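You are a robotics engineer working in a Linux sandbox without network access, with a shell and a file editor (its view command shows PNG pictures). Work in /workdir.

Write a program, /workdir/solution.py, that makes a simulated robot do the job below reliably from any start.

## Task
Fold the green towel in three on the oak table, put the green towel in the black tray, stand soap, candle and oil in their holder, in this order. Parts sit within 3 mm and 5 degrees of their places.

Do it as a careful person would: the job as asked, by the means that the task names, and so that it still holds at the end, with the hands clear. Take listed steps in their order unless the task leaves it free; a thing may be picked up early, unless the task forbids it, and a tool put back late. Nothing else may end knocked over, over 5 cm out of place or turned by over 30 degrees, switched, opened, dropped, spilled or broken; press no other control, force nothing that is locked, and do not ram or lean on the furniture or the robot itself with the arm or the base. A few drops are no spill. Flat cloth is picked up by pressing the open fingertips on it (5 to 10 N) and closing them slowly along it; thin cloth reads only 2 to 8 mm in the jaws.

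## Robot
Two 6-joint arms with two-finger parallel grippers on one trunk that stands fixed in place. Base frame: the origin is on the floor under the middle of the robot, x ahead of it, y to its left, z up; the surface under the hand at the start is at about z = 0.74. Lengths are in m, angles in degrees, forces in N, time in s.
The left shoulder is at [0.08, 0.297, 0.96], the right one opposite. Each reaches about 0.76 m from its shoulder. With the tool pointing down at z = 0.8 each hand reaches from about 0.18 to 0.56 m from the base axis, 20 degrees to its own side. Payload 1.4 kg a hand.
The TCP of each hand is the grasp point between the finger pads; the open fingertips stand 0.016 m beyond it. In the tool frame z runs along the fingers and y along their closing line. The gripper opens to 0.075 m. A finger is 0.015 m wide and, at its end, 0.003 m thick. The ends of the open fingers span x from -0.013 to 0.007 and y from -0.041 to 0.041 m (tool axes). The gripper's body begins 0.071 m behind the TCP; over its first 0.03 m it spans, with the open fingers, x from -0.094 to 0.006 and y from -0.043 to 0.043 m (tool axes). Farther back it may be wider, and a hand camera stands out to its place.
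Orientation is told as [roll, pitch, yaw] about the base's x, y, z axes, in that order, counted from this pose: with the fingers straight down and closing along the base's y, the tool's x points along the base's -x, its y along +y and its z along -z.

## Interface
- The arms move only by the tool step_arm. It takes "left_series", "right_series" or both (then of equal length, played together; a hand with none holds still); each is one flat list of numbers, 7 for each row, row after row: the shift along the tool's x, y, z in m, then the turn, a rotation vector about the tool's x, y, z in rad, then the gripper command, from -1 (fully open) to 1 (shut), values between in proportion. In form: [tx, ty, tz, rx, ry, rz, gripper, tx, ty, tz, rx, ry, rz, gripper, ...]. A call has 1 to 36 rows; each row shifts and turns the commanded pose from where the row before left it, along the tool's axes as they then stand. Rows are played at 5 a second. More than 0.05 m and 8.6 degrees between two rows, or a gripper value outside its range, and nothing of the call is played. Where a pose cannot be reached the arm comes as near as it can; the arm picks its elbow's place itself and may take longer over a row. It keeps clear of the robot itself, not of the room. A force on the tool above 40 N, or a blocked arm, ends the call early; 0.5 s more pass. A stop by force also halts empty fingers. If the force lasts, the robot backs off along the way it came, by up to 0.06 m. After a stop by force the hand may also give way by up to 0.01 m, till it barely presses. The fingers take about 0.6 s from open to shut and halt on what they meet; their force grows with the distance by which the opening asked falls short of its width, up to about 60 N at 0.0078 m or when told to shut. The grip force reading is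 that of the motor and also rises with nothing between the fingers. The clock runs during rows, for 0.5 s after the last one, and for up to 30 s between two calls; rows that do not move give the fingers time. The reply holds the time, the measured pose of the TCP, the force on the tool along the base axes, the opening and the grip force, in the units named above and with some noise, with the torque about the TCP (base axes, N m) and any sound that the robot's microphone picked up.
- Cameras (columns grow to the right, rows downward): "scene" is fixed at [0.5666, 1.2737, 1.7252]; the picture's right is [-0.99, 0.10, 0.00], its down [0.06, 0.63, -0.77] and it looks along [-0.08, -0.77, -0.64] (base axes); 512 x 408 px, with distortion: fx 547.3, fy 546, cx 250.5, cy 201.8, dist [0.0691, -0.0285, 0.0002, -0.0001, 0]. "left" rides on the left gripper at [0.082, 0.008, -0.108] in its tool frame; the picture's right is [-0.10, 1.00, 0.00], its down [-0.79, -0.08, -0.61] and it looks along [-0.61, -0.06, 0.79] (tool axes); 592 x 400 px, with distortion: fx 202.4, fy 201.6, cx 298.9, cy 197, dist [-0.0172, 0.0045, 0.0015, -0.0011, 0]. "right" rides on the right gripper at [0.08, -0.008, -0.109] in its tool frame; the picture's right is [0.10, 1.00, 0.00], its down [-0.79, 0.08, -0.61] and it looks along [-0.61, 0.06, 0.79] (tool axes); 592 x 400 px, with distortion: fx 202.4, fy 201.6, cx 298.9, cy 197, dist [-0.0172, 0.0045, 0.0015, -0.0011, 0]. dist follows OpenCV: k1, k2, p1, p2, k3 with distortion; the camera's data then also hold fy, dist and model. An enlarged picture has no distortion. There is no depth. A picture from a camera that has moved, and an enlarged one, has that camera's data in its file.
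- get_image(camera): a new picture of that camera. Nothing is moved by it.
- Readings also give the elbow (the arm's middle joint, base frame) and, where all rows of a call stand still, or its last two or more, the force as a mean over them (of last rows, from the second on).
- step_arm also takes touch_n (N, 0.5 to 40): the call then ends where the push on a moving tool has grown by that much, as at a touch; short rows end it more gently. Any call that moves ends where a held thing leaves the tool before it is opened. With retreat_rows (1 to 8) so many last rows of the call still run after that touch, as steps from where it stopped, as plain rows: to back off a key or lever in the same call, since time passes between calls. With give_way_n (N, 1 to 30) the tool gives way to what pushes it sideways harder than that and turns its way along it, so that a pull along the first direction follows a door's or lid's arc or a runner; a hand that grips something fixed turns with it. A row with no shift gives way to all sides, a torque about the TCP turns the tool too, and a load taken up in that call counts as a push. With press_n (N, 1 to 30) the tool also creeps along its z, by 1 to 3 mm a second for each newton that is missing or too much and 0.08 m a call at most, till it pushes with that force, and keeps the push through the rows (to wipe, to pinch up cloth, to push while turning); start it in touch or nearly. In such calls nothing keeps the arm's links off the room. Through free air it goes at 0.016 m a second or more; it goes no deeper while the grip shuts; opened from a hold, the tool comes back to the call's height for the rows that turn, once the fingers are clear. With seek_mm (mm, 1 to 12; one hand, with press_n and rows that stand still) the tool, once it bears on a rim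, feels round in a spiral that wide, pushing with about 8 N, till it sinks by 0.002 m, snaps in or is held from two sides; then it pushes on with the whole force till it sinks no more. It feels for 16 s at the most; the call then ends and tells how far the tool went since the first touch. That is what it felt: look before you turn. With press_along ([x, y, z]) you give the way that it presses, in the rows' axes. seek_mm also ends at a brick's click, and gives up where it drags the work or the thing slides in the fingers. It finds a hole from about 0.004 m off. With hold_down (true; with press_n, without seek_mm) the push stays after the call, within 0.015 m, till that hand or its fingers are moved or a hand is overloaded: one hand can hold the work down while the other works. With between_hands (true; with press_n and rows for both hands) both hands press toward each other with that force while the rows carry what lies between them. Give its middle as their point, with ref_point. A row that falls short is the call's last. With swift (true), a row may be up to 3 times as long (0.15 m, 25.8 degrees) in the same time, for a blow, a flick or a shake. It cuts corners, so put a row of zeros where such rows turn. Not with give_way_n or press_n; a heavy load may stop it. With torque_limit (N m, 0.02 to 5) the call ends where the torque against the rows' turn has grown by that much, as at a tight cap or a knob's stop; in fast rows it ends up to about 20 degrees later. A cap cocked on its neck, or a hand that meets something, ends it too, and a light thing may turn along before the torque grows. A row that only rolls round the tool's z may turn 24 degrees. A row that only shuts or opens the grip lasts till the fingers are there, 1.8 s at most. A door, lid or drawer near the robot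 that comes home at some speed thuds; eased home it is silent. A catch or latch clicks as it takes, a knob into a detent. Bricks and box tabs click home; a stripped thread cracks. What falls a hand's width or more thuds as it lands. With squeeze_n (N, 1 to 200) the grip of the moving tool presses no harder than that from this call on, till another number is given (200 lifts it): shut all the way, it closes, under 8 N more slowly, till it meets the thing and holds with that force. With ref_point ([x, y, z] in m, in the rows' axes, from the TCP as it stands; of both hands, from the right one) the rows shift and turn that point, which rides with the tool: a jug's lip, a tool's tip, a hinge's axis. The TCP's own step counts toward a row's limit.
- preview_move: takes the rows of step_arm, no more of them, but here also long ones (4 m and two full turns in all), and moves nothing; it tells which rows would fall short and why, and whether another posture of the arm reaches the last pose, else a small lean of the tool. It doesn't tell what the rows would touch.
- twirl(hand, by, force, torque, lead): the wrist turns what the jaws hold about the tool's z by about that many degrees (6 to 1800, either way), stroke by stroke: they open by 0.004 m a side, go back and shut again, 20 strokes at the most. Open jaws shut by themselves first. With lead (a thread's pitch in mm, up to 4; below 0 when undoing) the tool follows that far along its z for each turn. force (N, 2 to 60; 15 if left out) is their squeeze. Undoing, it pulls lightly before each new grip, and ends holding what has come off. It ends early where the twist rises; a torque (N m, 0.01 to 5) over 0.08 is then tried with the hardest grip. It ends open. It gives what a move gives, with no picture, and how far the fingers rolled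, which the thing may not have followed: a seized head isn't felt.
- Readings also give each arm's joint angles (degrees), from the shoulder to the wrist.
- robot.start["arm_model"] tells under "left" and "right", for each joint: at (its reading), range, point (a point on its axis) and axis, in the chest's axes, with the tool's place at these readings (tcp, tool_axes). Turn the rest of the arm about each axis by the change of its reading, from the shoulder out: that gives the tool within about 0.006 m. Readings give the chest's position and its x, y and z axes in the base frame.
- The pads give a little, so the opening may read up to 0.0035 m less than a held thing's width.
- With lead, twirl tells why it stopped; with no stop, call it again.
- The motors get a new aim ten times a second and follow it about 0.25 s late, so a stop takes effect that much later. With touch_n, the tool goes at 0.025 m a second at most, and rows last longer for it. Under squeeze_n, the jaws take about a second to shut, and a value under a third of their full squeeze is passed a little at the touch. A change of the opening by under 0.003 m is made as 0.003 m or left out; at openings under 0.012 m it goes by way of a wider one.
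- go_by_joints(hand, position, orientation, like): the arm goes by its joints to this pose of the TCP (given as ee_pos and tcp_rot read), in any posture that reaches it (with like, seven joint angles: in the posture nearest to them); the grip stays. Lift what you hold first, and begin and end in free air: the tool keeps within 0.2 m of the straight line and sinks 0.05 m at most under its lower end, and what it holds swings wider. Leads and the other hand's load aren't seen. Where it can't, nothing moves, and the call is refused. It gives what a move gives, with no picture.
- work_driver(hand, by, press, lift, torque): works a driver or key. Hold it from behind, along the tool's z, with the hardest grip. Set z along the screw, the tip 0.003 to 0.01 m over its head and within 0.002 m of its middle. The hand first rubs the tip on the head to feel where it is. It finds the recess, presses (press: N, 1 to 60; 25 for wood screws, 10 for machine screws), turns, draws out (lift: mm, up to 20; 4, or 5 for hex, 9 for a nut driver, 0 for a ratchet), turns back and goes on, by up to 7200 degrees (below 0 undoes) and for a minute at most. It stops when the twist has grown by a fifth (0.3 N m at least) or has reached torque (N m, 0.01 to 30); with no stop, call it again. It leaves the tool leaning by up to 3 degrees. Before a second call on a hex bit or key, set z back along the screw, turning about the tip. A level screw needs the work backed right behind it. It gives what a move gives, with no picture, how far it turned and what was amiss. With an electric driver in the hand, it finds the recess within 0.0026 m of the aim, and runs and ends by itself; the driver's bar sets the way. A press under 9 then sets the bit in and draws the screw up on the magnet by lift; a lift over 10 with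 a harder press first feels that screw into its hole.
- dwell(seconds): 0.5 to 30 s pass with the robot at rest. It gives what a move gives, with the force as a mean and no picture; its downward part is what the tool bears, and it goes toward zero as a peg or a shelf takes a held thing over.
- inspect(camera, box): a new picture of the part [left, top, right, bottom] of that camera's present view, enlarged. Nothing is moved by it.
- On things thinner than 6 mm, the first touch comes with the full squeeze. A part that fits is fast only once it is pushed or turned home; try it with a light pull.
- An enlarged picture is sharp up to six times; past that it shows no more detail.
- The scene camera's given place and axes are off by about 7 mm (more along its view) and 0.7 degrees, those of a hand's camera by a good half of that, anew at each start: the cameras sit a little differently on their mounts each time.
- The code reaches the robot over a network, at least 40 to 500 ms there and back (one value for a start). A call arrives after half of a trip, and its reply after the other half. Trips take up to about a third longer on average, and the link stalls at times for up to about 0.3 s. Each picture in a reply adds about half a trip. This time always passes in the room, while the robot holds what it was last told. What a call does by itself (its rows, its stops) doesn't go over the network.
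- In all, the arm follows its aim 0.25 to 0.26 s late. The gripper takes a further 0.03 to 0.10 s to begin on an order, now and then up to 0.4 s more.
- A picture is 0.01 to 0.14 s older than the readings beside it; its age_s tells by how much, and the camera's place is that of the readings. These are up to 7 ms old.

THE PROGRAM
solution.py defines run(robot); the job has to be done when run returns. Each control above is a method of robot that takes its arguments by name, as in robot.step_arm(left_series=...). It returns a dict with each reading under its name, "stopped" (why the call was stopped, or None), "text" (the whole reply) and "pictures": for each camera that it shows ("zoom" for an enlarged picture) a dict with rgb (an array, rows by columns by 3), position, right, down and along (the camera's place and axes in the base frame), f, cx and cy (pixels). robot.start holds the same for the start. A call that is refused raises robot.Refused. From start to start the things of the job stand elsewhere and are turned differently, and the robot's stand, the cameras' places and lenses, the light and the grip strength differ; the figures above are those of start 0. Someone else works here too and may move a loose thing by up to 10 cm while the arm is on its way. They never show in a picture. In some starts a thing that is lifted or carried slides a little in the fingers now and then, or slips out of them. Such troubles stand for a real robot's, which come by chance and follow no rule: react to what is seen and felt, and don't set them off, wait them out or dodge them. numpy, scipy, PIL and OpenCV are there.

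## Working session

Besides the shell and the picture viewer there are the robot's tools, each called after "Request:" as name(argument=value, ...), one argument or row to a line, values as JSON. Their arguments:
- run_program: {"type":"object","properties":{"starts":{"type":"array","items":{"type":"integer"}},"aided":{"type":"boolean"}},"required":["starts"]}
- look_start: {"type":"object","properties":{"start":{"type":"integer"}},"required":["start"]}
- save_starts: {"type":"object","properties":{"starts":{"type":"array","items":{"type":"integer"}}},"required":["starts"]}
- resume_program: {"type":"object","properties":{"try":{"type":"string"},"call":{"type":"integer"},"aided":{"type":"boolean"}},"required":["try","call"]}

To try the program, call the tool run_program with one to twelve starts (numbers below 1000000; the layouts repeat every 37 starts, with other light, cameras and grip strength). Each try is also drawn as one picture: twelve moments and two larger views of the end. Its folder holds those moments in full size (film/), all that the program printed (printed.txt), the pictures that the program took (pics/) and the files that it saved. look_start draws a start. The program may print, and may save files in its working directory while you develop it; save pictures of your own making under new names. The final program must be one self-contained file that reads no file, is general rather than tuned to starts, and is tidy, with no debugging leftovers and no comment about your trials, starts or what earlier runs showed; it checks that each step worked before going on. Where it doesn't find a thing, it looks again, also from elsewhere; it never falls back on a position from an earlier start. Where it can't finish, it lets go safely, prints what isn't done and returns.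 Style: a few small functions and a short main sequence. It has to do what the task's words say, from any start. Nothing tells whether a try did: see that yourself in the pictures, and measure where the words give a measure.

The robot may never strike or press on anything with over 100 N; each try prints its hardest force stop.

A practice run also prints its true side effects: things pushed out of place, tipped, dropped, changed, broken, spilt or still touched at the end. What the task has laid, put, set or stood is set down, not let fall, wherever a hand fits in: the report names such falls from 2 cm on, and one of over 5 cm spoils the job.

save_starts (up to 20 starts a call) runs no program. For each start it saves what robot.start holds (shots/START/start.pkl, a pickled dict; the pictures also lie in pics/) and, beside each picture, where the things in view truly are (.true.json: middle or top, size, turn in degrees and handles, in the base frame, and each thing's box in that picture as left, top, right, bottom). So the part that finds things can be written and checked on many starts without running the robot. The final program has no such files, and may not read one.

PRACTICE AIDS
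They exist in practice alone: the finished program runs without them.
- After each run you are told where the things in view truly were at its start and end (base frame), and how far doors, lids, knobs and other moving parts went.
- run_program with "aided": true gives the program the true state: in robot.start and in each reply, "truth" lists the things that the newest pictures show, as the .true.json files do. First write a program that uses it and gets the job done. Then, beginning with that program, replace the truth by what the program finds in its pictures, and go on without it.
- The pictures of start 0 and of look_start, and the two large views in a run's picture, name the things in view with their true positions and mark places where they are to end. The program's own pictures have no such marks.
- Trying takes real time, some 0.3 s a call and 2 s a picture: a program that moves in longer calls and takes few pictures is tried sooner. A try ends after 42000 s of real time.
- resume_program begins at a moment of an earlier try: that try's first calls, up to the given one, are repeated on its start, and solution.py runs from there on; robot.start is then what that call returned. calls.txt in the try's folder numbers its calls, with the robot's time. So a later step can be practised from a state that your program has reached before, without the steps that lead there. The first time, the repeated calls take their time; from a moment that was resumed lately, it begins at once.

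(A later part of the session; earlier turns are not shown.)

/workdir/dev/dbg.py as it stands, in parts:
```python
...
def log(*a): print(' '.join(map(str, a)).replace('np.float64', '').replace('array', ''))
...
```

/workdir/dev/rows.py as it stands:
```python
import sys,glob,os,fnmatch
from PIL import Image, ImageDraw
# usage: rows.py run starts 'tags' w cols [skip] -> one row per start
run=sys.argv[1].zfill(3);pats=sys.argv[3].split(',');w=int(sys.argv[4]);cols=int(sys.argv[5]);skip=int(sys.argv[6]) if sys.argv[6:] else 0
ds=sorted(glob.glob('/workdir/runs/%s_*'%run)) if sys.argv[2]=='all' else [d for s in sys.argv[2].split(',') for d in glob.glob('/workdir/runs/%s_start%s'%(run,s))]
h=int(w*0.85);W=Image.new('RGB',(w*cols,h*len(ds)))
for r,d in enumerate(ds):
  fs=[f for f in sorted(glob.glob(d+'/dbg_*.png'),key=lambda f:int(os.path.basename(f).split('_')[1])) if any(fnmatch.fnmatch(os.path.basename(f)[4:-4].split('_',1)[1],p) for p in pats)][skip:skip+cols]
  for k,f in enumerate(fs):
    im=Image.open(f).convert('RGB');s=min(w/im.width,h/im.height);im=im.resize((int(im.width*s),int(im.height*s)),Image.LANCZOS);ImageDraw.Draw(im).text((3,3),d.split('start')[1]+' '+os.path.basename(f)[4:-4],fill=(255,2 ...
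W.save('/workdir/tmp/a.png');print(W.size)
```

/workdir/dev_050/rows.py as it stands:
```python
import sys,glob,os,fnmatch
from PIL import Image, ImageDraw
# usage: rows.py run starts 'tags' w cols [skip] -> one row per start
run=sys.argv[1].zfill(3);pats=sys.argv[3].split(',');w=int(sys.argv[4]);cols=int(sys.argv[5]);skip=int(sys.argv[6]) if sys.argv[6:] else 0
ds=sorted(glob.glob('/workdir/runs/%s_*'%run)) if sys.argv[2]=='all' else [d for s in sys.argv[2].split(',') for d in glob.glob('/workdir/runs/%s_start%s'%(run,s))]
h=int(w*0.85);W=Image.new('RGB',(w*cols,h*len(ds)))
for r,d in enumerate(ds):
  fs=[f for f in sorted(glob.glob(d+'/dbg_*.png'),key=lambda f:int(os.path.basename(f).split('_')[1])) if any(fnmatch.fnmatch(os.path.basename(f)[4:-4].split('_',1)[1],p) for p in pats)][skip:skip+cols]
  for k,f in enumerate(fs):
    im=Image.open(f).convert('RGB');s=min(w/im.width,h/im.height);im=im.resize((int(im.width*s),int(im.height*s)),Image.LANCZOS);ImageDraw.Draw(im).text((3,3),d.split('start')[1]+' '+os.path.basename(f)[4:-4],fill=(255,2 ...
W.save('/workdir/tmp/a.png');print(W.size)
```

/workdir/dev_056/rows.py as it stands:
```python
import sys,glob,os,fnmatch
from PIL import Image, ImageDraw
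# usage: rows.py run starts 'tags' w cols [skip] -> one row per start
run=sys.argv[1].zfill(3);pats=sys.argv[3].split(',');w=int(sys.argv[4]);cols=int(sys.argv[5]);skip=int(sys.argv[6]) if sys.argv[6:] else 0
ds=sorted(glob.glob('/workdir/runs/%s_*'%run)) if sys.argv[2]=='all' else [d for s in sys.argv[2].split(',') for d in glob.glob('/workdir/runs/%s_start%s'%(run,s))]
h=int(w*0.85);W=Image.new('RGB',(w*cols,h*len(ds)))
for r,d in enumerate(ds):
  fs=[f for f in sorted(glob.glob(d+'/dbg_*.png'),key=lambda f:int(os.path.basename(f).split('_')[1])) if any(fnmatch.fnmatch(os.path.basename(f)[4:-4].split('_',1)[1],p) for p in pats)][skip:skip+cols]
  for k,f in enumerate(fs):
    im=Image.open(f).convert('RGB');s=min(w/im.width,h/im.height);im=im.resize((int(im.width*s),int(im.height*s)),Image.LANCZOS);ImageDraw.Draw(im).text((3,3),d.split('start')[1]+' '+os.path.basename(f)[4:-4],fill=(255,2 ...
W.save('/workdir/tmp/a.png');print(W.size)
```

Request:
run_program(
  starts=[49,50,51,52,53,54,55,56,57,58,59,61],
  aided=true,
)

```text
start 49: the program ran to its end; ended at 903 s after 456 calls; force stops 0; side effects: none; picture: runs/059_start49/film.png
truly, at the start (base frame, m): green towel middle [0.524, -0.047, 0.769], its own corners [[0.459, 0.063, 0.743], [0.543, -0.007, 0.743], [0.587, -0.179, 0.743], [0.603, -0.001, 0.744]], 19% lying open; oak table top [0.535, -0.08, 0.74], turned 90.0 degrees; guest tray top [0.466, -0.406, 0.745], turned -83.0 degrees; stone holder middle [0.477, 0.332, 0.755], turned -138.0 degrees; guest soap middle [0.291, 0.345, 0.77], turned 80.0 degrees; votive candle middle [0.333, 0.242, 0.767], turned -171.0 degrees; bath oil middle [0.349, 0.348, 0.782], turned 149.0 degrees
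truly, at the end (base frame, m): green towel middle [0.597, -0.067, 0.755], its own corners [[0.631, -0.182, 0.758], [0.588, -0.075, 0.747], [0.616, 0.178, 0.75], [0.627, 0.111, 0.743]], 32% lying open; oak table top [0.535, -0.08, 0.74], turned 90.0 degrees; guest tray top [0.466, -0.406, 0.745], turned -83.0 degrees; stone holder middle [0.477, 0.332, 0.755], turned -138.0 degrees; guest soap middle [0.291, 0.345, 0.77], turned 80.0 degrees; votive candle middle [0.333, 0.242, 0.767], turned -171.0 degrees; bath oil middle [0.349, 0.348, 0.782], turned 149.0 degrees

start 50: the program ran to its end; ended at 957 s after 483 calls; force stops 0; side effects: none; picture: runs/059_start50/film.png
truly, at the start (base frame, m): green towel middle [0.469, -0.099, 0.765], its own corners [[0.353, -0.045, 0.748], [0.461, -0.045, 0.743], [0.6, -0.169, 0.747], [0.479, -0.032, 0.75]], 22% lying open; oak table top [0.535, -0.08, 0.74], turned 90.0 degrees; guest tray top [0.475, -0.433, 0.745], turned -71.0 degrees; stone holder middle [0.438, 0.415, 0.755], turned 68.0 degrees; guest soap middle [0.455, 0.261, 0.77], turned 58.0 degrees; votive candle middle [0.411, 0.117, 0.767], turned -176.0 degrees; bath oil middle [0.289, 0.164, 0.782], turned 98.0 degrees
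truly, at the end (base frame, m): green towel middle [0.366, 0.056, 0.765], its own corners [[0.482, -0.005, 0.744], [0.334, 0.037, 0.742], [0.41, 0.043, 0.782], [0.372, 0.062, 0.792]], 19% lying open; oak table top [0.535, -0.08, 0.74], turned 90.0 degrees; guest tray top [0.475, -0.433, 0.745], turned -71.0 degrees; stone holder middle [0.438, 0.415, 0.755], turned 68.0 degrees; guest soap middle [0.455, 0.261, 0.77], turned 58.0 degrees; votive candle middle [0.554, 0.238, 0.767], turned -158.0 degrees; bath oil middle [0.34, 0.234, 0.782], turned 119.0 degrees

start 51: the program ran to its end; ended at 966 s after 511 calls; force stops 0; side effects: none; picture: runs/059_start51/film.png
truly, at the start (base frame, m): green towel middle [0.451, -0.462, 0.771], its own corners [[0.401, -0.347, 0.745], [0.481, -0.419, 0.743], [0.513, -0.597, 0.743], [0.479, -0.403, 0.752]], 17% lying open; oak table top [0.535, -0.38, 0.74], turned 90.0 degrees; guest tray top [0.489, -0.754, 0.745], turned -101.0 degrees; stone holder middle [0.401, 0.047, 0.755], turned 89.0 degrees; guest soap middle [0.356, -0.156, 0.77], turned -73.0 degrees; votive candle middle [0.472, -0.171, 0.767], turned -62.0 degrees; bath oil middle [0.218, -0.051, 0.782], turned 90.0 degrees
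truly, at the end (base frame, m): green towel middle [0.449, -0.21, 0.75], its own corners [[0.512, -0.362, 0.751], [0.521, -0.064, 0.75], [0.364, -0.061, 0.745], [0.364, -0.356, 0.743]], 36% lying open; oak table top [0.535, -0.38, 0.74], turned 90.0 degrees; guest tray top [0.489, -0.754, 0.745], turned -101.0 degrees; stone holder middle [0.401, 0.047, 0.755], turned 89.0 degrees; guest soap middle [0.526, 0.134, 0.77], turned -20.0 degrees; votive candle middle [0.283, 0.111, 0.767], turned 32.0 degrees; bath oil middle [0.438, 0.168, 0.782], turned 98.0 degrees

start 52: the program ran to its end; ended at 941 s after 485 calls; force stops 0; side effects: none; picture: runs/059_start52/film.png
truly, at the start (base frame, m): green towel middle [0.486, 0.015, 0.765], its own corners [[0.394, 0.092, 0.747], [0.473, 0.072, 0.743], [0.604, -0.083, 0.746], [0.472, 0.066, 0.748]], 20% lying open; oak table top [0.585, -0.03, 0.74], turned 90.0 degrees; guest tray top [0.518, -0.371, 0.745], turned -89.0 degrees; stone holder middle [0.476, 0.241, 0.755], turned -175.0 degrees; guest soap middle [0.312, 0.435, 0.77], turned 80.0 degrees; votive candle middle [0.431, 0.357, 0.767], turned 164.0 degrees; bath oil middle [0.523, 0.363, 0.782], turned -167.0 degrees
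truly, at the end (base frame, m): green towel middle [0.444, -0.009, 0.75], its own corners [[0.559, 0.117, 0.743], [0.381, 0.132, 0.743], [0.338, -0.228, 0.744], [0.613, -0.204, 0.743]], 64% lying open; oak table top [0.585, -0.03, 0.74], turned 90.0 degrees; guest tray top [0.518, -0.371, 0.745], turned -89.0 degrees; stone holder middle [0.476, 0.241, 0.755], turned -175.0 degrees; guest soap middle [0.312, 0.435, 0.77], turned 80.0 degrees; votive candle middle [0.431, 0.357, 0.767], turned 164.0 degrees; bath oil middle [0.523, 0.363, 0.782], turned -167.0 degrees

start 53: the program ran to its end; ended at 930 s after 473 calls; force stops 0; side effects: none; picture: runs/059_start53/film.png
truly, at the start (base frame, m): green towel middle [0.402, -0.013, 0.768], its own corners [[0.291, 0.049, 0.747], [0.392, 0.048, 0.742], [0.529, -0.086, 0.743], [0.395, 0.051, 0.764]], 18% lying open; guest tray top [0.415, -0.427, 0.745], turned -93.0 degrees; stone holder middle [0.621, 0.27, 0.755], turned 11.0 degrees; guest soap middle [0.255, 0.446, 0.77], turned -29.0 degrees; votive candle middle [0.433, 0.455, 0.767], turned -173.0 degrees; bath oil middle [0.279, 0.336, 0.782], turned -2.0 degrees
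truly, at the end (base frame, m): green towel middle [0.409, 0.038, 0.766], its own corners [[0.443, 0.081, 0.743], [0.335, 0.057, 0.743], [0.379, -0.061, 0.743], [0.416, -0.038, 0.743]], 17% lying open; oak table top [0.485, -0.03, 0.74], turned 90.0 degrees; guest tray top [0.415, -0.427, 0.745], turned -93.0 degrees; stone holder middle [0.621, 0.27, 0.755], turned 11.0 degrees; guest soap middle [0.255, 0.446, 0.77], turned -29.0 degrees; votive candle middle [0.433, 0.455, 0.767], turned -173.0 degrees; bath oil middle [0.279, 0.336, 0.782], turned -2.0 degrees

start 54: the program ran to its end; ended at 612 s after 328 calls; force stops 0; side effects: none; picture: runs/059_start54/film.png
truly, at the start (base frame, m): green towel middle [0.509, -0.192, 0.771], its own corners [[0.441, -0.078, 0.748], [0.54, -0.146, 0.743], [0.574, -0.326, 0.743], [0.541, -0.136, 0.757]], 17% lying open; oak table top [0.585, -0.13, 0.74], turned 90.0 degrees; guest tray top [0.572, -0.509, 0.745], turned -79.0 degrees; stone holder middle [0.49, 0.367, 0.755], turned -29.0 degrees; guest soap middle [0.589, 0.128, 0.77], turned -51.0 degrees; votive candle middle [0.346, 0.417, 0.767], turned -59.0 degrees; bath oil middle [0.381, 0.166, 0.782], turned 119.0 degrees
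truly, at the end (base frame, m): green towel middle [0.358, 0.068, 0.759], its own corners [[0.395, 0.066, 0.785], [0.442, 0.136, 0.743], [0.485, 0.022, 0.752], [0.334, -0.07, 0.744]], 26% lying open; oak table top [0.585, -0.13, 0.74], turned 90.0 degrees; guest tray top [0.572, -0.509, 0.745], turned -79.0 degrees; stone holder middle [0.49, 0.367, 0.755], turned -29.0 degrees; guest soap middle [0.595, 0.266, 0.77], turned -3.0 degrees; votive candle middle [0.346, 0.417, 0.767], turned -59.0 degrees; bath oil middle [0.386, 0.264, 0.782], turned 133.0 degrees

start 55: the program ran to its end; ended at 824 s after 430 calls; force stops 0; side effects: none; picture: runs/059_start55/film.png
truly, at the start (base frame, m): green towel middle [0.404, -0.349, 0.767], its own corners [[0.285, -0.282, 0.746], [0.391, -0.284, 0.743], [0.532, -0.421, 0.743], [0.428, -0.317, 0.743]], 20% lying open; oak table top [0.535, -0.33, 0.74], turned 90.0 degrees; guest tray top [0.478, -0.636, 0.745], turned -107.0 degrees; stone holder middle [0.59, -0.019, 0.755], turned 128.0 degrees; guest soap middle [0.365, 0.143, 0.77], turned 18.0 degrees; votive candle middle [0.322, -0.031, 0.767], turned 43.0 degrees; bath oil middle [0.368, 0.052, 0.782], turned 8.0 degrees; black pebble middle [0.36, 0.531, 0.748], turned -93.0 degrees; red pebble middle [0.445, 0.538, 0.749], turned -95.0 degrees; candle cup middle [0.53, 0.53, 0.746], turned 90.0 degrees; grey pebble middle [0.361, 0.674, 0.749], turned -86.0 degrees; candle cup middle [0.53, 0.61, 0.746], turned 90.0 degrees; white pebble middle [0.444, 0.685, 0.748], turned -84.0 degrees; tea light middle [0.605, 0.61, 0.748], turned 90.0 degrees; yellow pebble middle [0.53, 0.706, 0.748], turned -88.0 degrees
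truly, at the end (base frame, m): green towel middle [0.3, -0.116, 0.768], its own corners [[0.309, -0.053, 0.764], [0.356, -0.096, 0.743], [0.268, -0.118, 0.742], [0.386, -0.128, 0.743]], 16% lying open; oak table top [0.535, -0.33, 0.74], turned 90.0 degrees; guest tray top [0.478, -0.636, 0.745], turned -107.0 degrees; stone holder middle [0.59, -0.019, 0.755], turned 128.0 degrees; guest soap middle [0.365, 0.143, 0.77], turned 18.0 degrees; votive candle middle [0.494, 0.128, 0.767], turned 74.0 degrees; bath oil middle [0.403, 0.072, 0.782], turned 19.0 degrees; black pebble middle [0.36, 0.531, 0.748], turned -93.0 degrees; grey pebble middle [0.361, 0.674, 0.749], turned -86.0 degrees

start 56: the program ran to its end; ended at 634 s after 330 calls; force stops 0; side effects: none; picture: runs/059_start56/film.png
truly, at the start (base frame, m): green towel middle [0.542, 0.024, 0.771], its own corners [[0.433, 0.098, 0.744], [0.535, 0.091, 0.743], [0.67, -0.049, 0.743], [0.543, 0.086, 0.761]], 18% lying open; oak table top [0.535, 0.02, 0.74], turned 90.0 degrees; guest tray top [0.411, -0.373, 0.745], turned -69.0 degrees; stone holder middle [0.498, 0.36, 0.755], turned 26.0 degrees; guest soap middle [0.306, 0.487, 0.77], turned 32.0 degrees; votive candle middle [0.403, 0.526, 0.767], turned 161.0 degrees; bath oil middle [0.297, 0.278, 0.782], turned 68.0 degrees
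truly, at the end (base frame, m): green towel middle [0.391, 0.072, 0.77], its own corners [[0.462, 0.018, 0.78], [0.452, 0.099, 0.746], [0.425, 0.071, 0.743], [0.447, 0.035, 0.753]], 14% lying open; oak table top [0.535, 0.02, 0.74], turned 90.0 degrees; guest tray top [0.411, -0.373, 0.745], turned -69.0 degrees; stone holder middle [0.498, 0.36, 0.755], turned 26.0 degrees; guest soap middle [0.306, 0.487, 0.77], turned 32.0 degrees; votive candle middle [0.403, 0.526, 0.767], turned 161.0 degrees; bath oil middle [0.297, 0.278, 0.782], turned 68.0 degrees

start 57: the program ran to its end; ended at 741 s after 343 calls; force stops 0; side effects: none; picture: runs/059_start57/film.png
truly, at the start (base frame, m): green towel middle [0.535, -0.011, 0.767], its own corners [[0.423, 0.062, 0.757], [0.543, 0.038, 0.743], [0.638, -0.113, 0.743], [0.548, 0.044, 0.743]], 20% lying open; oak table top [0.585, -0.03, 0.74], turned 90.0 degrees; guest tray top [0.482, -0.352, 0.745], turned -103.0 degrees; stone holder middle [0.589, 0.181, 0.755], turned 109.0 degrees; guest soap middle [0.285, 0.407, 0.77], turned -149.0 degrees; votive candle middle [0.361, 0.151, 0.767], turned 83.0 degrees; bath oil middle [0.451, 0.228, 0.782], turned -89.0 degrees; black tray middle [0.482, -0.352, 0.751], turned -103.0 degrees
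truly, at the end (base frame, m): green towel middle [0.633, -0.115, 0.765], its own corners [[0.629, -0.206, 0.763], [0.681, -0.046, 0.743], [0.585, -0.038, 0.749], [0.619, -0.222, 0.743]], 21% lying open; oak table top [0.585, -0.03, 0.74], turned 90.0 degrees; guest tray top [0.482, -0.352, 0.745], turned -103.0 degrees; stone holder middle [0.589, 0.181, 0.755], turned 109.0 degrees; guest soap middle [0.285, 0.407, 0.77], turned -149.0 degrees; votive candle middle [0.453, 0.327, 0.767], turned 116.0 degrees; bath oil middle [0.451, 0.228, 0.782], turned -89.0 degrees

start 58: the program ran to its end; ended at 1398 s after 593 calls; force stops 0; side effects: none; picture: runs/059_start58/film.png
truly, at the start (base frame, m): green towel middle [0.503, 0.191, 0.768], its own corners [[0.401, 0.265, 0.745], [0.505, 0.252, 0.743], [0.629, 0.117, 0.743], [0.541, 0.252, 0.743]], 19% lying open; guest tray top [0.505, -0.233, 0.745], turned -103.0 degrees; stone holder middle [0.589, 0.544, 0.755], turned 175.0 degrees; guest soap middle [0.372, 0.333, 0.77], turned 121.0 degrees; votive candle middle [0.46, 0.564, 0.767], turned -11.0 degrees; bath oil middle [0.317, 0.602, 0.782], turned 137.0 degrees; black tray middle [0.505, -0.233, 0.751], turned -103.0 degrees
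truly, at the end (base frame, m): green towel middle [0.446, 0.167, 0.753], its own corners [[0.333, -0.045, 0.743], [0.597, 0.039, 0.744], [0.367, 0.271, 0.743], [0.596, 0.329, 0.749]], 50% lying open; oak table top [0.585, 0.17, 0.74], turned 90.0 degrees; guest tray top [0.505, -0.233, 0.745], turned -103.0 degrees; stone holder middle [0.589, 0.544, 0.755], turned 175.0 degrees; guest soap middle [0.45, 0.398, 0.77], turned -166.0 degrees; votive candle middle [0.46, 0.564, 0.767], turned -11.0 degrees; bath oil middle [0.317, 0.602, 0.782], turned 137.0 degrees

start 59: the program ran to its end; ended at 471 s after 253 calls; force stops 0; side effects: none; picture: runs/059_start59/film.png
truly, at the start (base frame, m): green towel middle [0.53, -0.266, 0.769], its own corners [[0.424, -0.198, 0.745], [0.516, -0.21, 0.743], [0.641, -0.357, 0.745], [0.522, -0.209, 0.743]], 20% lying open; oak table top [0.585, -0.23, 0.74], turned 90.0 degrees; guest tray top [0.541, -0.504, 0.745], turned -101.0 degrees; stone holder middle [0.58, 0.238, 0.755], turned -51.0 degrees; guest soap middle [0.315, 0.177, 0.77], turned 5.0 degrees; votive candle middle [0.385, 0.124, 0.767], turned -1.0 degrees; bath oil middle [0.49, 0.075, 0.782], turned -47.0 degrees; black pebble middle [0.41, 0.631, 0.748], turned -93.0 degrees; red pebble middle [0.495, 0.638, 0.749], turned -95.0 degrees; grey pebble middle [0.411, 0.774, 0.749], turned -86.0 degrees; black tray middle [0.541, -0.504, 0.751], turned -101.0 degrees
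truly, at the end (base frame, m): green towel middle [0.395, 0.069, 0.765], its own corners [[0.369, 0.147, 0.743], [0.457, 0.108, 0.774], [0.446, -0.036, 0.743], [0.372, 0.01, 0.742]], 20% lying open; oak table top [0.585, -0.23, 0.74], turned 90.0 degrees; guest tray top [0.541, -0.504, 0.745], turned -101.0 degrees; stone holder middle [0.58, 0.238, 0.755], turned -51.0 degrees; guest soap middle [0.406, 0.251, 0.77], turned -8.0 degrees; votive candle middle [0.466, 0.307, 0.767], turned 62.0 degrees; bath oil middle [0.406, 0.307, 0.782], turned 77.0 degrees

start 61: the program ran to its end; ended at 862 s after 451 calls; force stops 3, the hardest at 46 N; side effects: none; picture: runs/059_start61/film.png
truly, at the start (base frame, m): green towel middle [0.46, 0.047, 0.766], its own corners [[0.345, 0.109, 0.748], [0.44, 0.112, 0.743], [0.586, -0.03, 0.743], [0.456, 0.113, 0.747]], 20% lying open; oak table top [0.485, 0.07, 0.74], turned 90.0 degrees; guest tray top [0.352, -0.344, 0.745], turned -95.0 degrees; stone holder middle [0.45, 0.545, 0.755], turned 66.0 degrees; guest soap middle [0.367, 0.377, 0.77], turned -162.0 degrees; votive candle middle [0.289, 0.521, 0.767], turned 123.0 degrees; bath oil middle [0.2, 0.476, 0.782], turned 176.0 degrees
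truly, at the end (base frame, m): green towel middle [0.337, 0.106, 0.766], its own corners [[0.299, 0.105, 0.743], [0.373, 0.036, 0.749], [0.434, 0.098, 0.752], [0.369, -0.001, 0.743]], 17% lying open; oak table top [0.485, 0.07, 0.74], turned 90.0 degrees; guest tray top [0.352, -0.344, 0.745], turned -95.0 degrees; stone holder middle [0.45, 0.545, 0.755], turned 66.0 degrees; guest soap middle [0.367, 0.377, 0.77], turned -162.0 degrees; votive candle middle [0.289, 0.521, 0.767], turned 123.0 degrees; bath oil middle [0.2, 0.476, 0.782], turned 176.0 degrees
```

```bash
cd /workdir; python dev/t52.py 59 | sed "s/NO CORNER OF THE TOWEL IS WITHIN REACH \['STEP', 'FOLD/NOTIP/" | cut -c1-280
```

```text
49 
    r:c2@31 l:c1@30 S423 F208 L55/53 r:c2@29 S430 F273 r:c0@34 S248 S264 GOOD
    l:c0@40 NOTIP@spread_out/take_near_end
    r:c3@38 l:c2@73 S337 F231 r:c0@35 S215 S264 l:c3@37 A HAND DID NOT GET WHERE IT WAS SENT ['STEP', 'FOLD_T@take_near_end/pinch_tip
    l:c3@24 r:c0@90 swap14/19 S217 S277 l:c3@27 r:c0@52 swap26/36 S304 S303 l:c3@24 r:c0@42 swap18/36 S304 S305 l:c3@23 A HAND DID NOT GET WHERE IT WAS SENT ['STEP', 'FOLD_T@pinch_tip/pinch
50 
    r:c2@42 l:c1@28 S409 F162 L55/52 r:c3@4 S421 F272 r:c0@34 S238 S259 GOOD
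    l:c0@85 A HAND DID NOT GET WHERE IT WAS SENT ['STEP', 'FOLD_T@take_near_end/pinch_tip
    r:c1@43 l:c0@38 S378 F231 r:c1@49 S206 S246 l:x l:x l:c1@44 r:c2@34 swap29/31 S265 S284 NOTOPEN
    l:c1@22 r:c2@71 swap26/26 S224 S249 l:c1@23 r:c3@61 swap24/34 S351 S350 l:c1@35 r:x r:c3@13 swap32/43 S389 S390 THE TOWEL'S EDGE IS OUT OF REACH ['STEP', 'FOLD_TOWEL@hang_and_lay/line_up
51 
    r:c2@39 l:c1@37 S423 F256 L55/52 r:c3@38 SLIP@stretch/part
    l:c0@48 r:c3@18 swap16/32 S303 S305 NOTIP@spread_out/take_near_end
    r:c3@44 l:c1@33 S491 F209 r:c0@29 S216 S269 l:c2@27 A HAND DID NOT GET WHERE IT WAS SENT ['STEP', 'FOLD_T@pinch_tip/pinch
    l:c2@37 r:c3@37 swap16/23 S212 S237 l:c1@38 r:c0@35 swap14/15 S202 S225 l:c2@20 r:c3@27 swap23/31 S248 S268 l:c1@44 r:c0@19 swap27/27 S231 S243 GOOD
52 
    r:c2@37 l:c1@30 S421 F254 L55/52 r:x r:c3@39 S527 F258 r:c0@32 S229 S264 GOOD
    l:c2@67 A HAND DID NOT GET WHERE IT WAS SENT ['STEP', 'FOLD_T@pinch_tip/pinch
    r:c3@75 l:c1@47 S368 F135 L55/42 r:c3@30 S465 F152 NOCORNER
    l:c0@38 r:c2@29 swap25/29 S249 S270 l:x l:c0@62 r:c3@50 swap23/38 S299 S298 l:c1@28 r:c2@29 swap18/34 S299 S299 l:c1@33 r:c2@53 swap30/31 S273 S274 NOTOPEN
53 
    r:c2@23 l:c0@37 S529 F223 L55/52 A HAND DID NOT GET WHERE IT WAS SENT ['STEP', 'FOLD_T@take_lowest/pinch_tip
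    l:c1@39 r:c2@37 swap9/32 S238 S277 l:c0@30 r:c3@32 swap22/31 S277 S273 l:c0@32 r:c3@31 swap19/36 S323 S319 l:c1@46 r:c2@44 swap23/33 S340 S341 NOTOPEN
    r:c2@29 l:c1@45 S474 F200 r:c0@39 S217 S234 l:c2@31 r:c3@31 swap23/29 S253 S269 l:c1@30 r:c0@30 swap29/29 S255 S267 GOOD
    l:c1@57 NOTIP@spread_out/take_near_end
54 
    r:c2@21 l:c1@35 SLIP@stretch/part
    l:c3@66 r:c0@35 swap12/27 S212 S272 NOTIP@spread_out/take_near_end
    r:c0@35 l:c2@65 S386 F90 L55/40 r:c1@39 S446 F108 NOCORNER
    l:c2@59 r:c0@13 swap28/35 S304 S305 l:c3@58 r:c0@33 swap31/33 S304 S297 l:c3@16 r:c0@48 swap32/39 S356 S355 THE TOWEL'S EDGE IS OUT OF REACH ['STEP', 'FOLD_TOWEL@hang_and_lay/line_up
55 
    r:c2@36 l:c1@25 S432 F257 L55/52 r:x r:c3@36 S532 F233 r:c0@28 S209 S251 GOOD
    l:x l:x l:c1@24 NOTIP@spread_out/take_near_end
    r:c0@66 l:c2@8 S439 F205 r:c3@31 S218 S265 l:c1@35 r:c0@27 swap29/29 S250 S267 GOOD
    l:c0@28 NOTIP@spread_out/take_near_end
56 
    r:c2@36 l:c1@34 S405 F209 L55/52 r:c2@37 S455 F268 r:c0@32 S236 S257 GOOD
    l:c1@81 NOTIP@spread_out/take_near_end
    r:c3@20 l:x l:c1@114 l:c1@110 NOPINCH@take_short_edge/draw_out
    l:c2@77 NOTIP@spread_out/take_near_end
57 
    r:c2@21 l:c1@27 S435 F271 L55/52 r:x r:c3@38 S523 F270 r:c0@23 S236 S259 GOOD
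    l:c1@40 NOTIP@spread_out/take_near_end
    r:c0@61 NOTIP@take_short_edge/draw_out
    l:c1@42 r:c0@25 swap15/24 S211 S234 NOTIP@spread_out/take_near_end
58 
    r:c2@14 l:c1@33 S432 F265 L55/52 r:c3@25 S506 F252 r:c0@29 S219 S257 GOOD
    l:c1@55 r:c3@68 swap17/25 S208 S219 l:c0@44 r:c2@95 swap11/35 S315 S316 l:c0@33 r:c2@34 swap24/32 S282 S281 l:c0@21 r:c2@45 swap21/37 S332 S329 SLIP@hang_and_lay/lead
    r:c3@57 l:c1@41 S466 F167 turned r:c0@28 S183 S181 l:c2@65 NOTIP@spread_out/take_near_end
    l:c2@74 r:c0@79 swap28/34 S294 S292 l:c3@33 r:c0@21 swap21/32 S273 S271 l:c3@31 r:c0@24 swap26/36 S298 S299 l:c2@39 r:c0@32 swap28/36 S332 S328 NOTFLAT
59 
    r:c2@44 NOTIP@take_short_edge/draw_out
    l:c3@47 NOTIP@spread_out/take_near_end
    r:c1@50 REACH@take_short_edge/draw_out
    l:c0@49 A HAND DID NOT GET WHERE IT WAS SENT ['STEP', 'FOLD_T@take_near_end/pinch_tip
61 
    r:c2@44 l:c1@34 S419 F266 L55/52 r:c3@39 S529 F258 r:c0@31 S229 S256 GOOD
    l:c3@57 r:x r:x r:x NOPINCH@spread_out/take_near_end
    r:c2@35 l:x l:c0@44 S431 F217 r:c2@33 S213 S233 l:c0@64 r:c1@33 swap18/25 S201 S267 l:c3@34 r:c2@20 swap29/28 S249 S267 GOOD
    l:c3@43 r:x r:x r:c2@46 swap21/26 S209 SLIP@stretch/part
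8 12 4 36
```

```bash
cd /workdir; for s in 51 53 54 59; do echo == $s; sed '/^FAILED/q' runs/059_start$s/log.txt | grep -E "^(P |END|S |TROUBLE|LANE|SLIDE|OFF)"  | cut -c1-150; done; python dev/rows.py 59 51,53,54,59 heap,close,trail,fail 210 8; grep -h "left the tool" runs/04[5-9]*/log.txt runs/05*/log.txt | grep ^FAILED | sed -E 's/.*row ([0-9]+) \((\w+).*\[(.*)\]/\1 \2 \3/' | sed -E "s/'//g; s/(step|do_towel), fold_towel, (spread_out, )?//" | sort | uniq -c
```

```text
== 51
LANE [ 0.31 -0.21] 0
SLIDE right [ 0.454 -0.476] [ 0.333 -0.07 ] 0.035
P r 0 4.1 t 0 w 0 r:c2@39
END [ 0.36 -0.05] -117 0.27 [-2 -2  1]
P l 0 4.1 t 0 w -45 l:c1@37 r:c2@35
S 423 l:c1@34 r:c2@33
END [ 0.41 -0.23] 115 0.3 [ 2 -2 -2]
P r 0 4.1 t 0 w 0 l:c1@34 r:c3@38
TROUBLE a move was stopped: stopped in row 2 (right hand): the held thing left the tool; the commanded pose is now the measured one
== 53
LANE [ 0.33 -0.05] 0
SLIDE right [ 0.407 -0.01 ] [0.39 0.04] 0.027
P r 0 1.8 t 0 w -45 r:c2@23
END [0.31 0.02] -77 0.25 [  3 -26 -41]
P l 0 6.5 t 0 w -45 l:c0@37 r:c2@26
S 529 l:c0@35 r:c2@26
END [0.3  0.04] -7 0.32 [  3  21 -31]
OFF 0.042
OFF 0.042
TROUBLE a hand did not get where it was sent
== 54
LANE [ 0.35 -0.01] 0
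SLIDE right [ 0.526 -0.192] [0.41 0.06] 0.037
P r 0 5.0 t 0 w -30 r:c2@21
END [0.45 0.07] -115 0.28 [-3  1  1]
P l 0 2.3 t 0 w -45 l:c1@35 r:c2@20
TROUBLE a move was stopped: stopped in row 2 (left hand): the held thing left the tool; the commanded pose is now the measured one
== 59
LANE [ 0.36 -0.04] 0
(1680, 712)
      1 10 left do_item, stand_in_holder, bring, move
      1 10 right take_short_edge, draw_out, carry, move
      1 12 left lead, move
      3 13 left do_item, draw_holder_near, move
      1 14 right take_short_edge, lay_flap, carry, move
      1 15 left do_item, draw_holder_near, move
      1 15 right hang_and_lay, lead, move
      1 16 right take_short_edge, draw_out, carry, move
      1 2 left hang_and_lay, line_up, stretch, part, move
      1 2 left take_short_edge, lay_flap, stretch, part, move
      2 2 right take_short_edge, lay_flap, stretch, part, move
      1 4 left clear_lane, set_aside, set_on_table, bring, move
      2 5 left do_item, draw_holder_near, make_room, set_aside, set_on_table, bring, move
      1 6 left do_item, draw_holder_near, move
      1 6 left do_item, stand_in_holder, bring, move
      1 7 left do_item, stand_in_holder, bring, move
```

View /workdir/tmp/a.png

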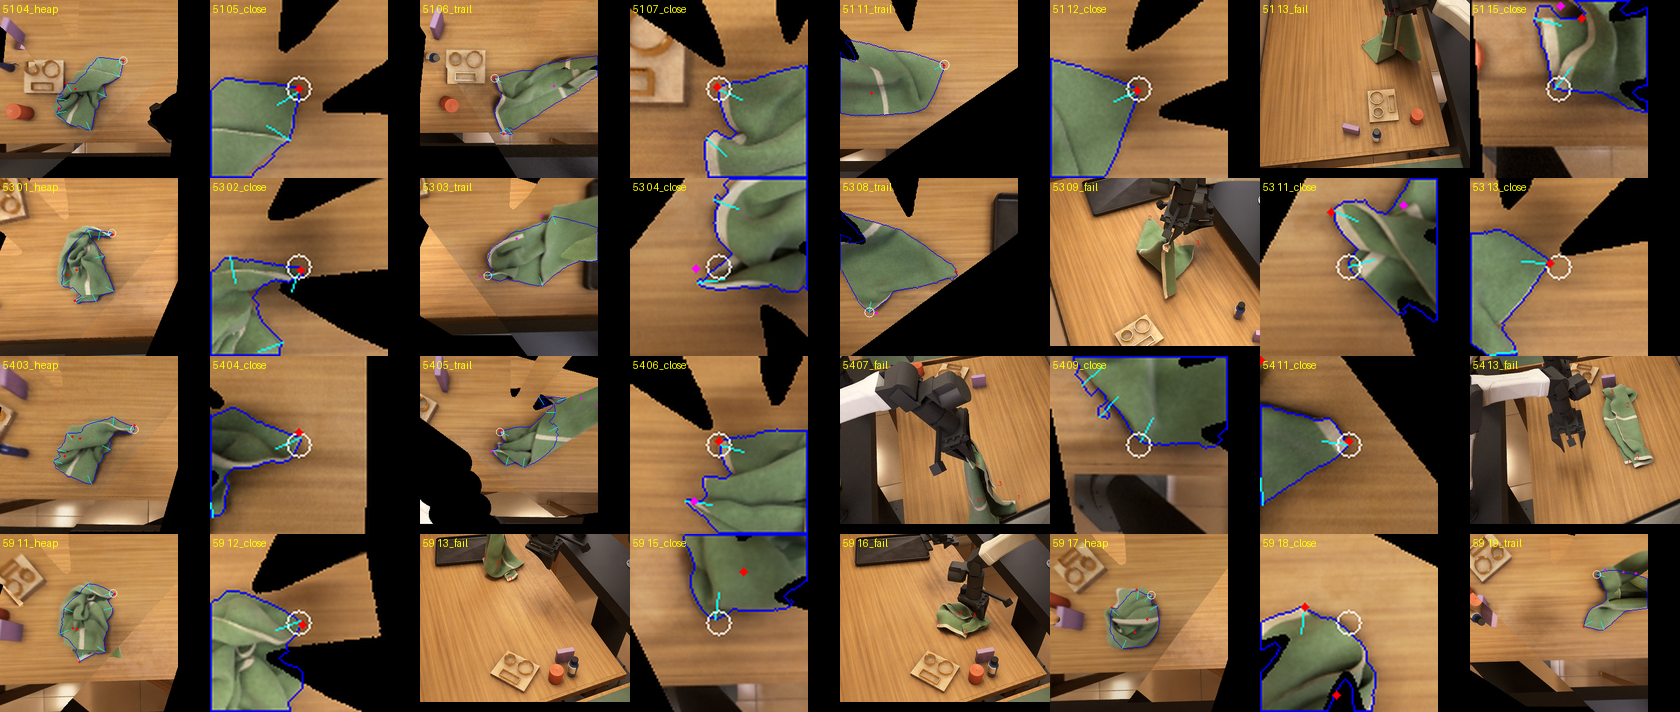

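```bash
cd /workdir; python dev/rows.py 59 49,50,51,52,53,58,61 nearl 165 10
```

```text
(1650, 980)
```

View /workdir/tmp/a.png

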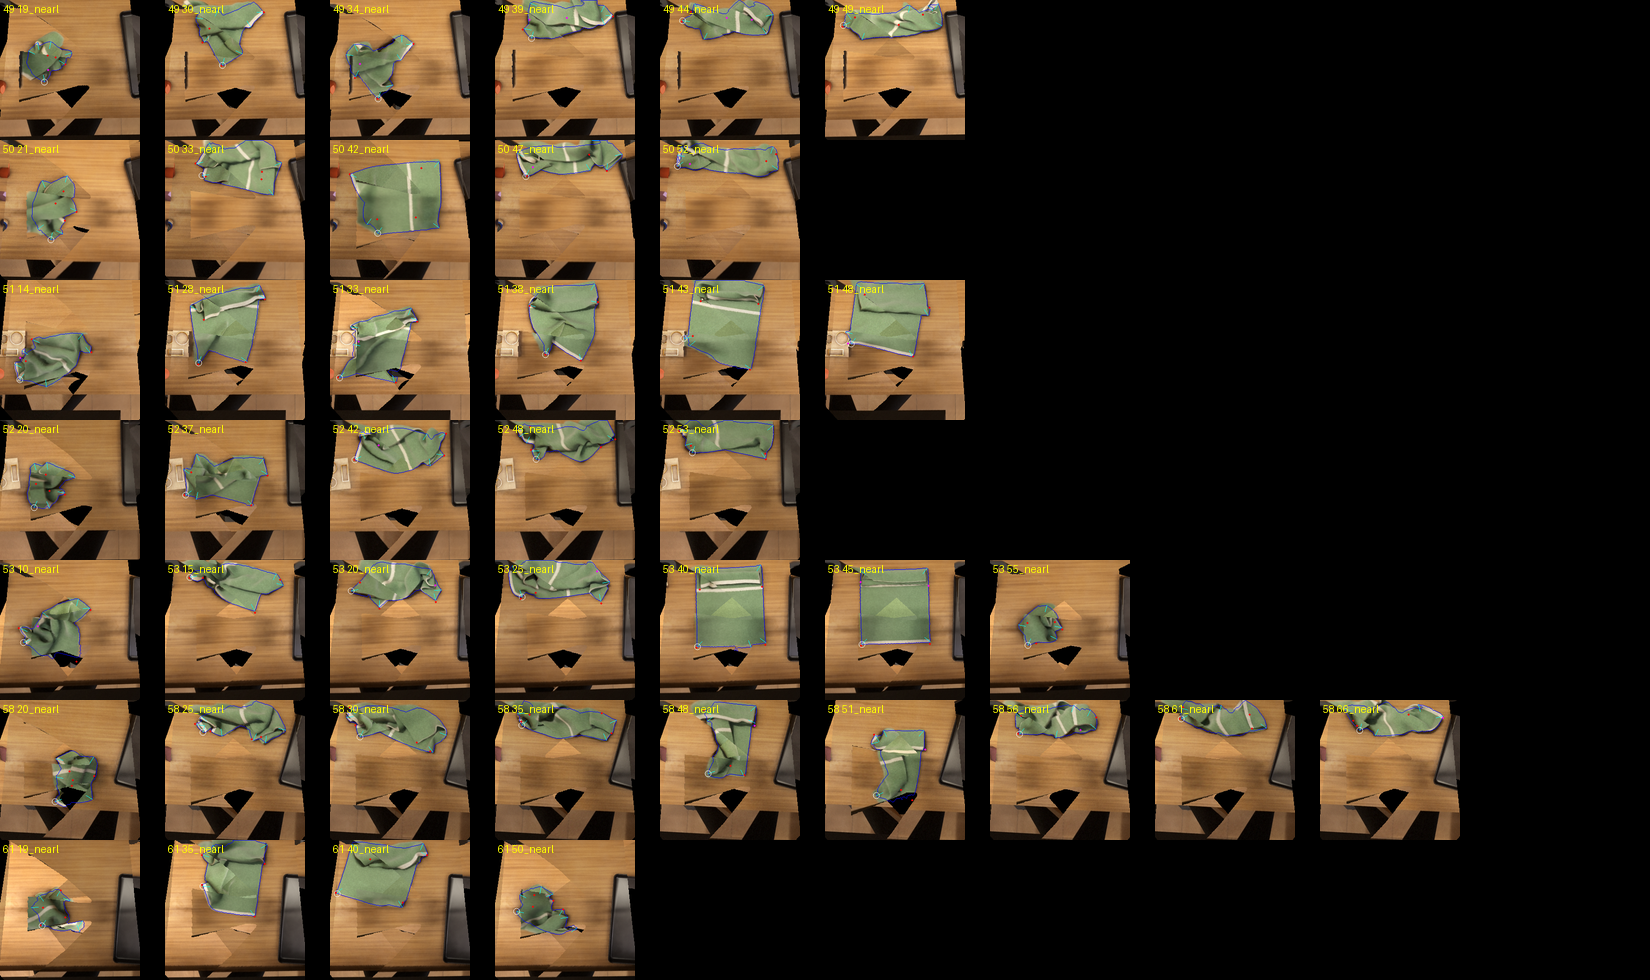

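```bash
cd /workdir; python - <<'EOF'
import glob,re,collections
H=collections.defaultdict(lambda:[0,0])
for p in sorted(glob.glob('runs/0[45]*/log.txt')):
    if int(p[5:8])<45: continue
    last={}
    for l in open(p):
        w=l.split()
        if l.startswith('P ') and float(w[3])>1.7:
            b=min(int(float(w[3])*2)/2,6); H[b][0]+=1; last[w[1]]=b
        if l.startswith('PEG'): last={}
        if l.startswith('TROUBLE'):
            m=re.search(r'\((\w)\w+ hand\): the held',l)
            if m and m[1] in last: H[last[m[1]]][1]+=1
            last={}
print(sorted(H.items()))
EOF
grep -n "heading(.*bearing" dev/p*.py | cut -c1-190
```

```text
[(1.5, [3, 0]), (2.0, [12, 2]), (2.5, [27, 1]), (3.0, [26, 1]), (3.5, [93, 0]), (4.0, [155, 3]), (4.5, [65, 1]), (5.0, [100, 0]), (5.5, [36, 0]), (6, [203, 1])]
dev/p1_arm.py:141:        tip, axis = pose(apply(read, TIP * UP)), heading(self.bearing(read[:3, 3]) - np.pi / 2)
dev/p1_arm.py:178:        out, aside = heading(self.bearing(T[:3, 3])), np.array([0.0, self.side, 0.0])
dev/p1_arm.py:193:        axis, least = heading(self.bearing(T[:3, 3]) - np.pi / 2), min(self.slack(T), 6)
dev/p5_towel.py:282:    near = min(0.64 - norm((start - arm.shoulder)[:2]), 0) * heading(arm.bearing(start))
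dev/p5_towel.py:298:    return place - np.clip(norm((place - cell.left.shoulder)[:2]) - 0.46, 0, 0.09) * heading(cell.left.bearing(place))
dev/p5_towel.py:363:    place += min(0.56 - norm((place - left.shoulder)[:2]), 0) * heading(left.bearing(place))
dev/p5_towel.py:381:    end = shifted(end, min(0.64 - norm((end[:3, 3] - cell.left.shoulder)[:2]), 0) * heading(cell.left.bearing(end[:3, 3])))
dev/p7_fold.py:284:    plan = plan_round(cell, middle, [look_down(cell.right, middle - 0.06 * heading(cell.right.bearing(middle)))], 0.02)
dev/p8_items.py:301:    poses = (shifted(home, -way * heading(arm.bearing(home[:3, 3]))) @ upright(0, yaw) for way in (0.04, 0.13) for yaw in rad((0, 20, -20)))
```

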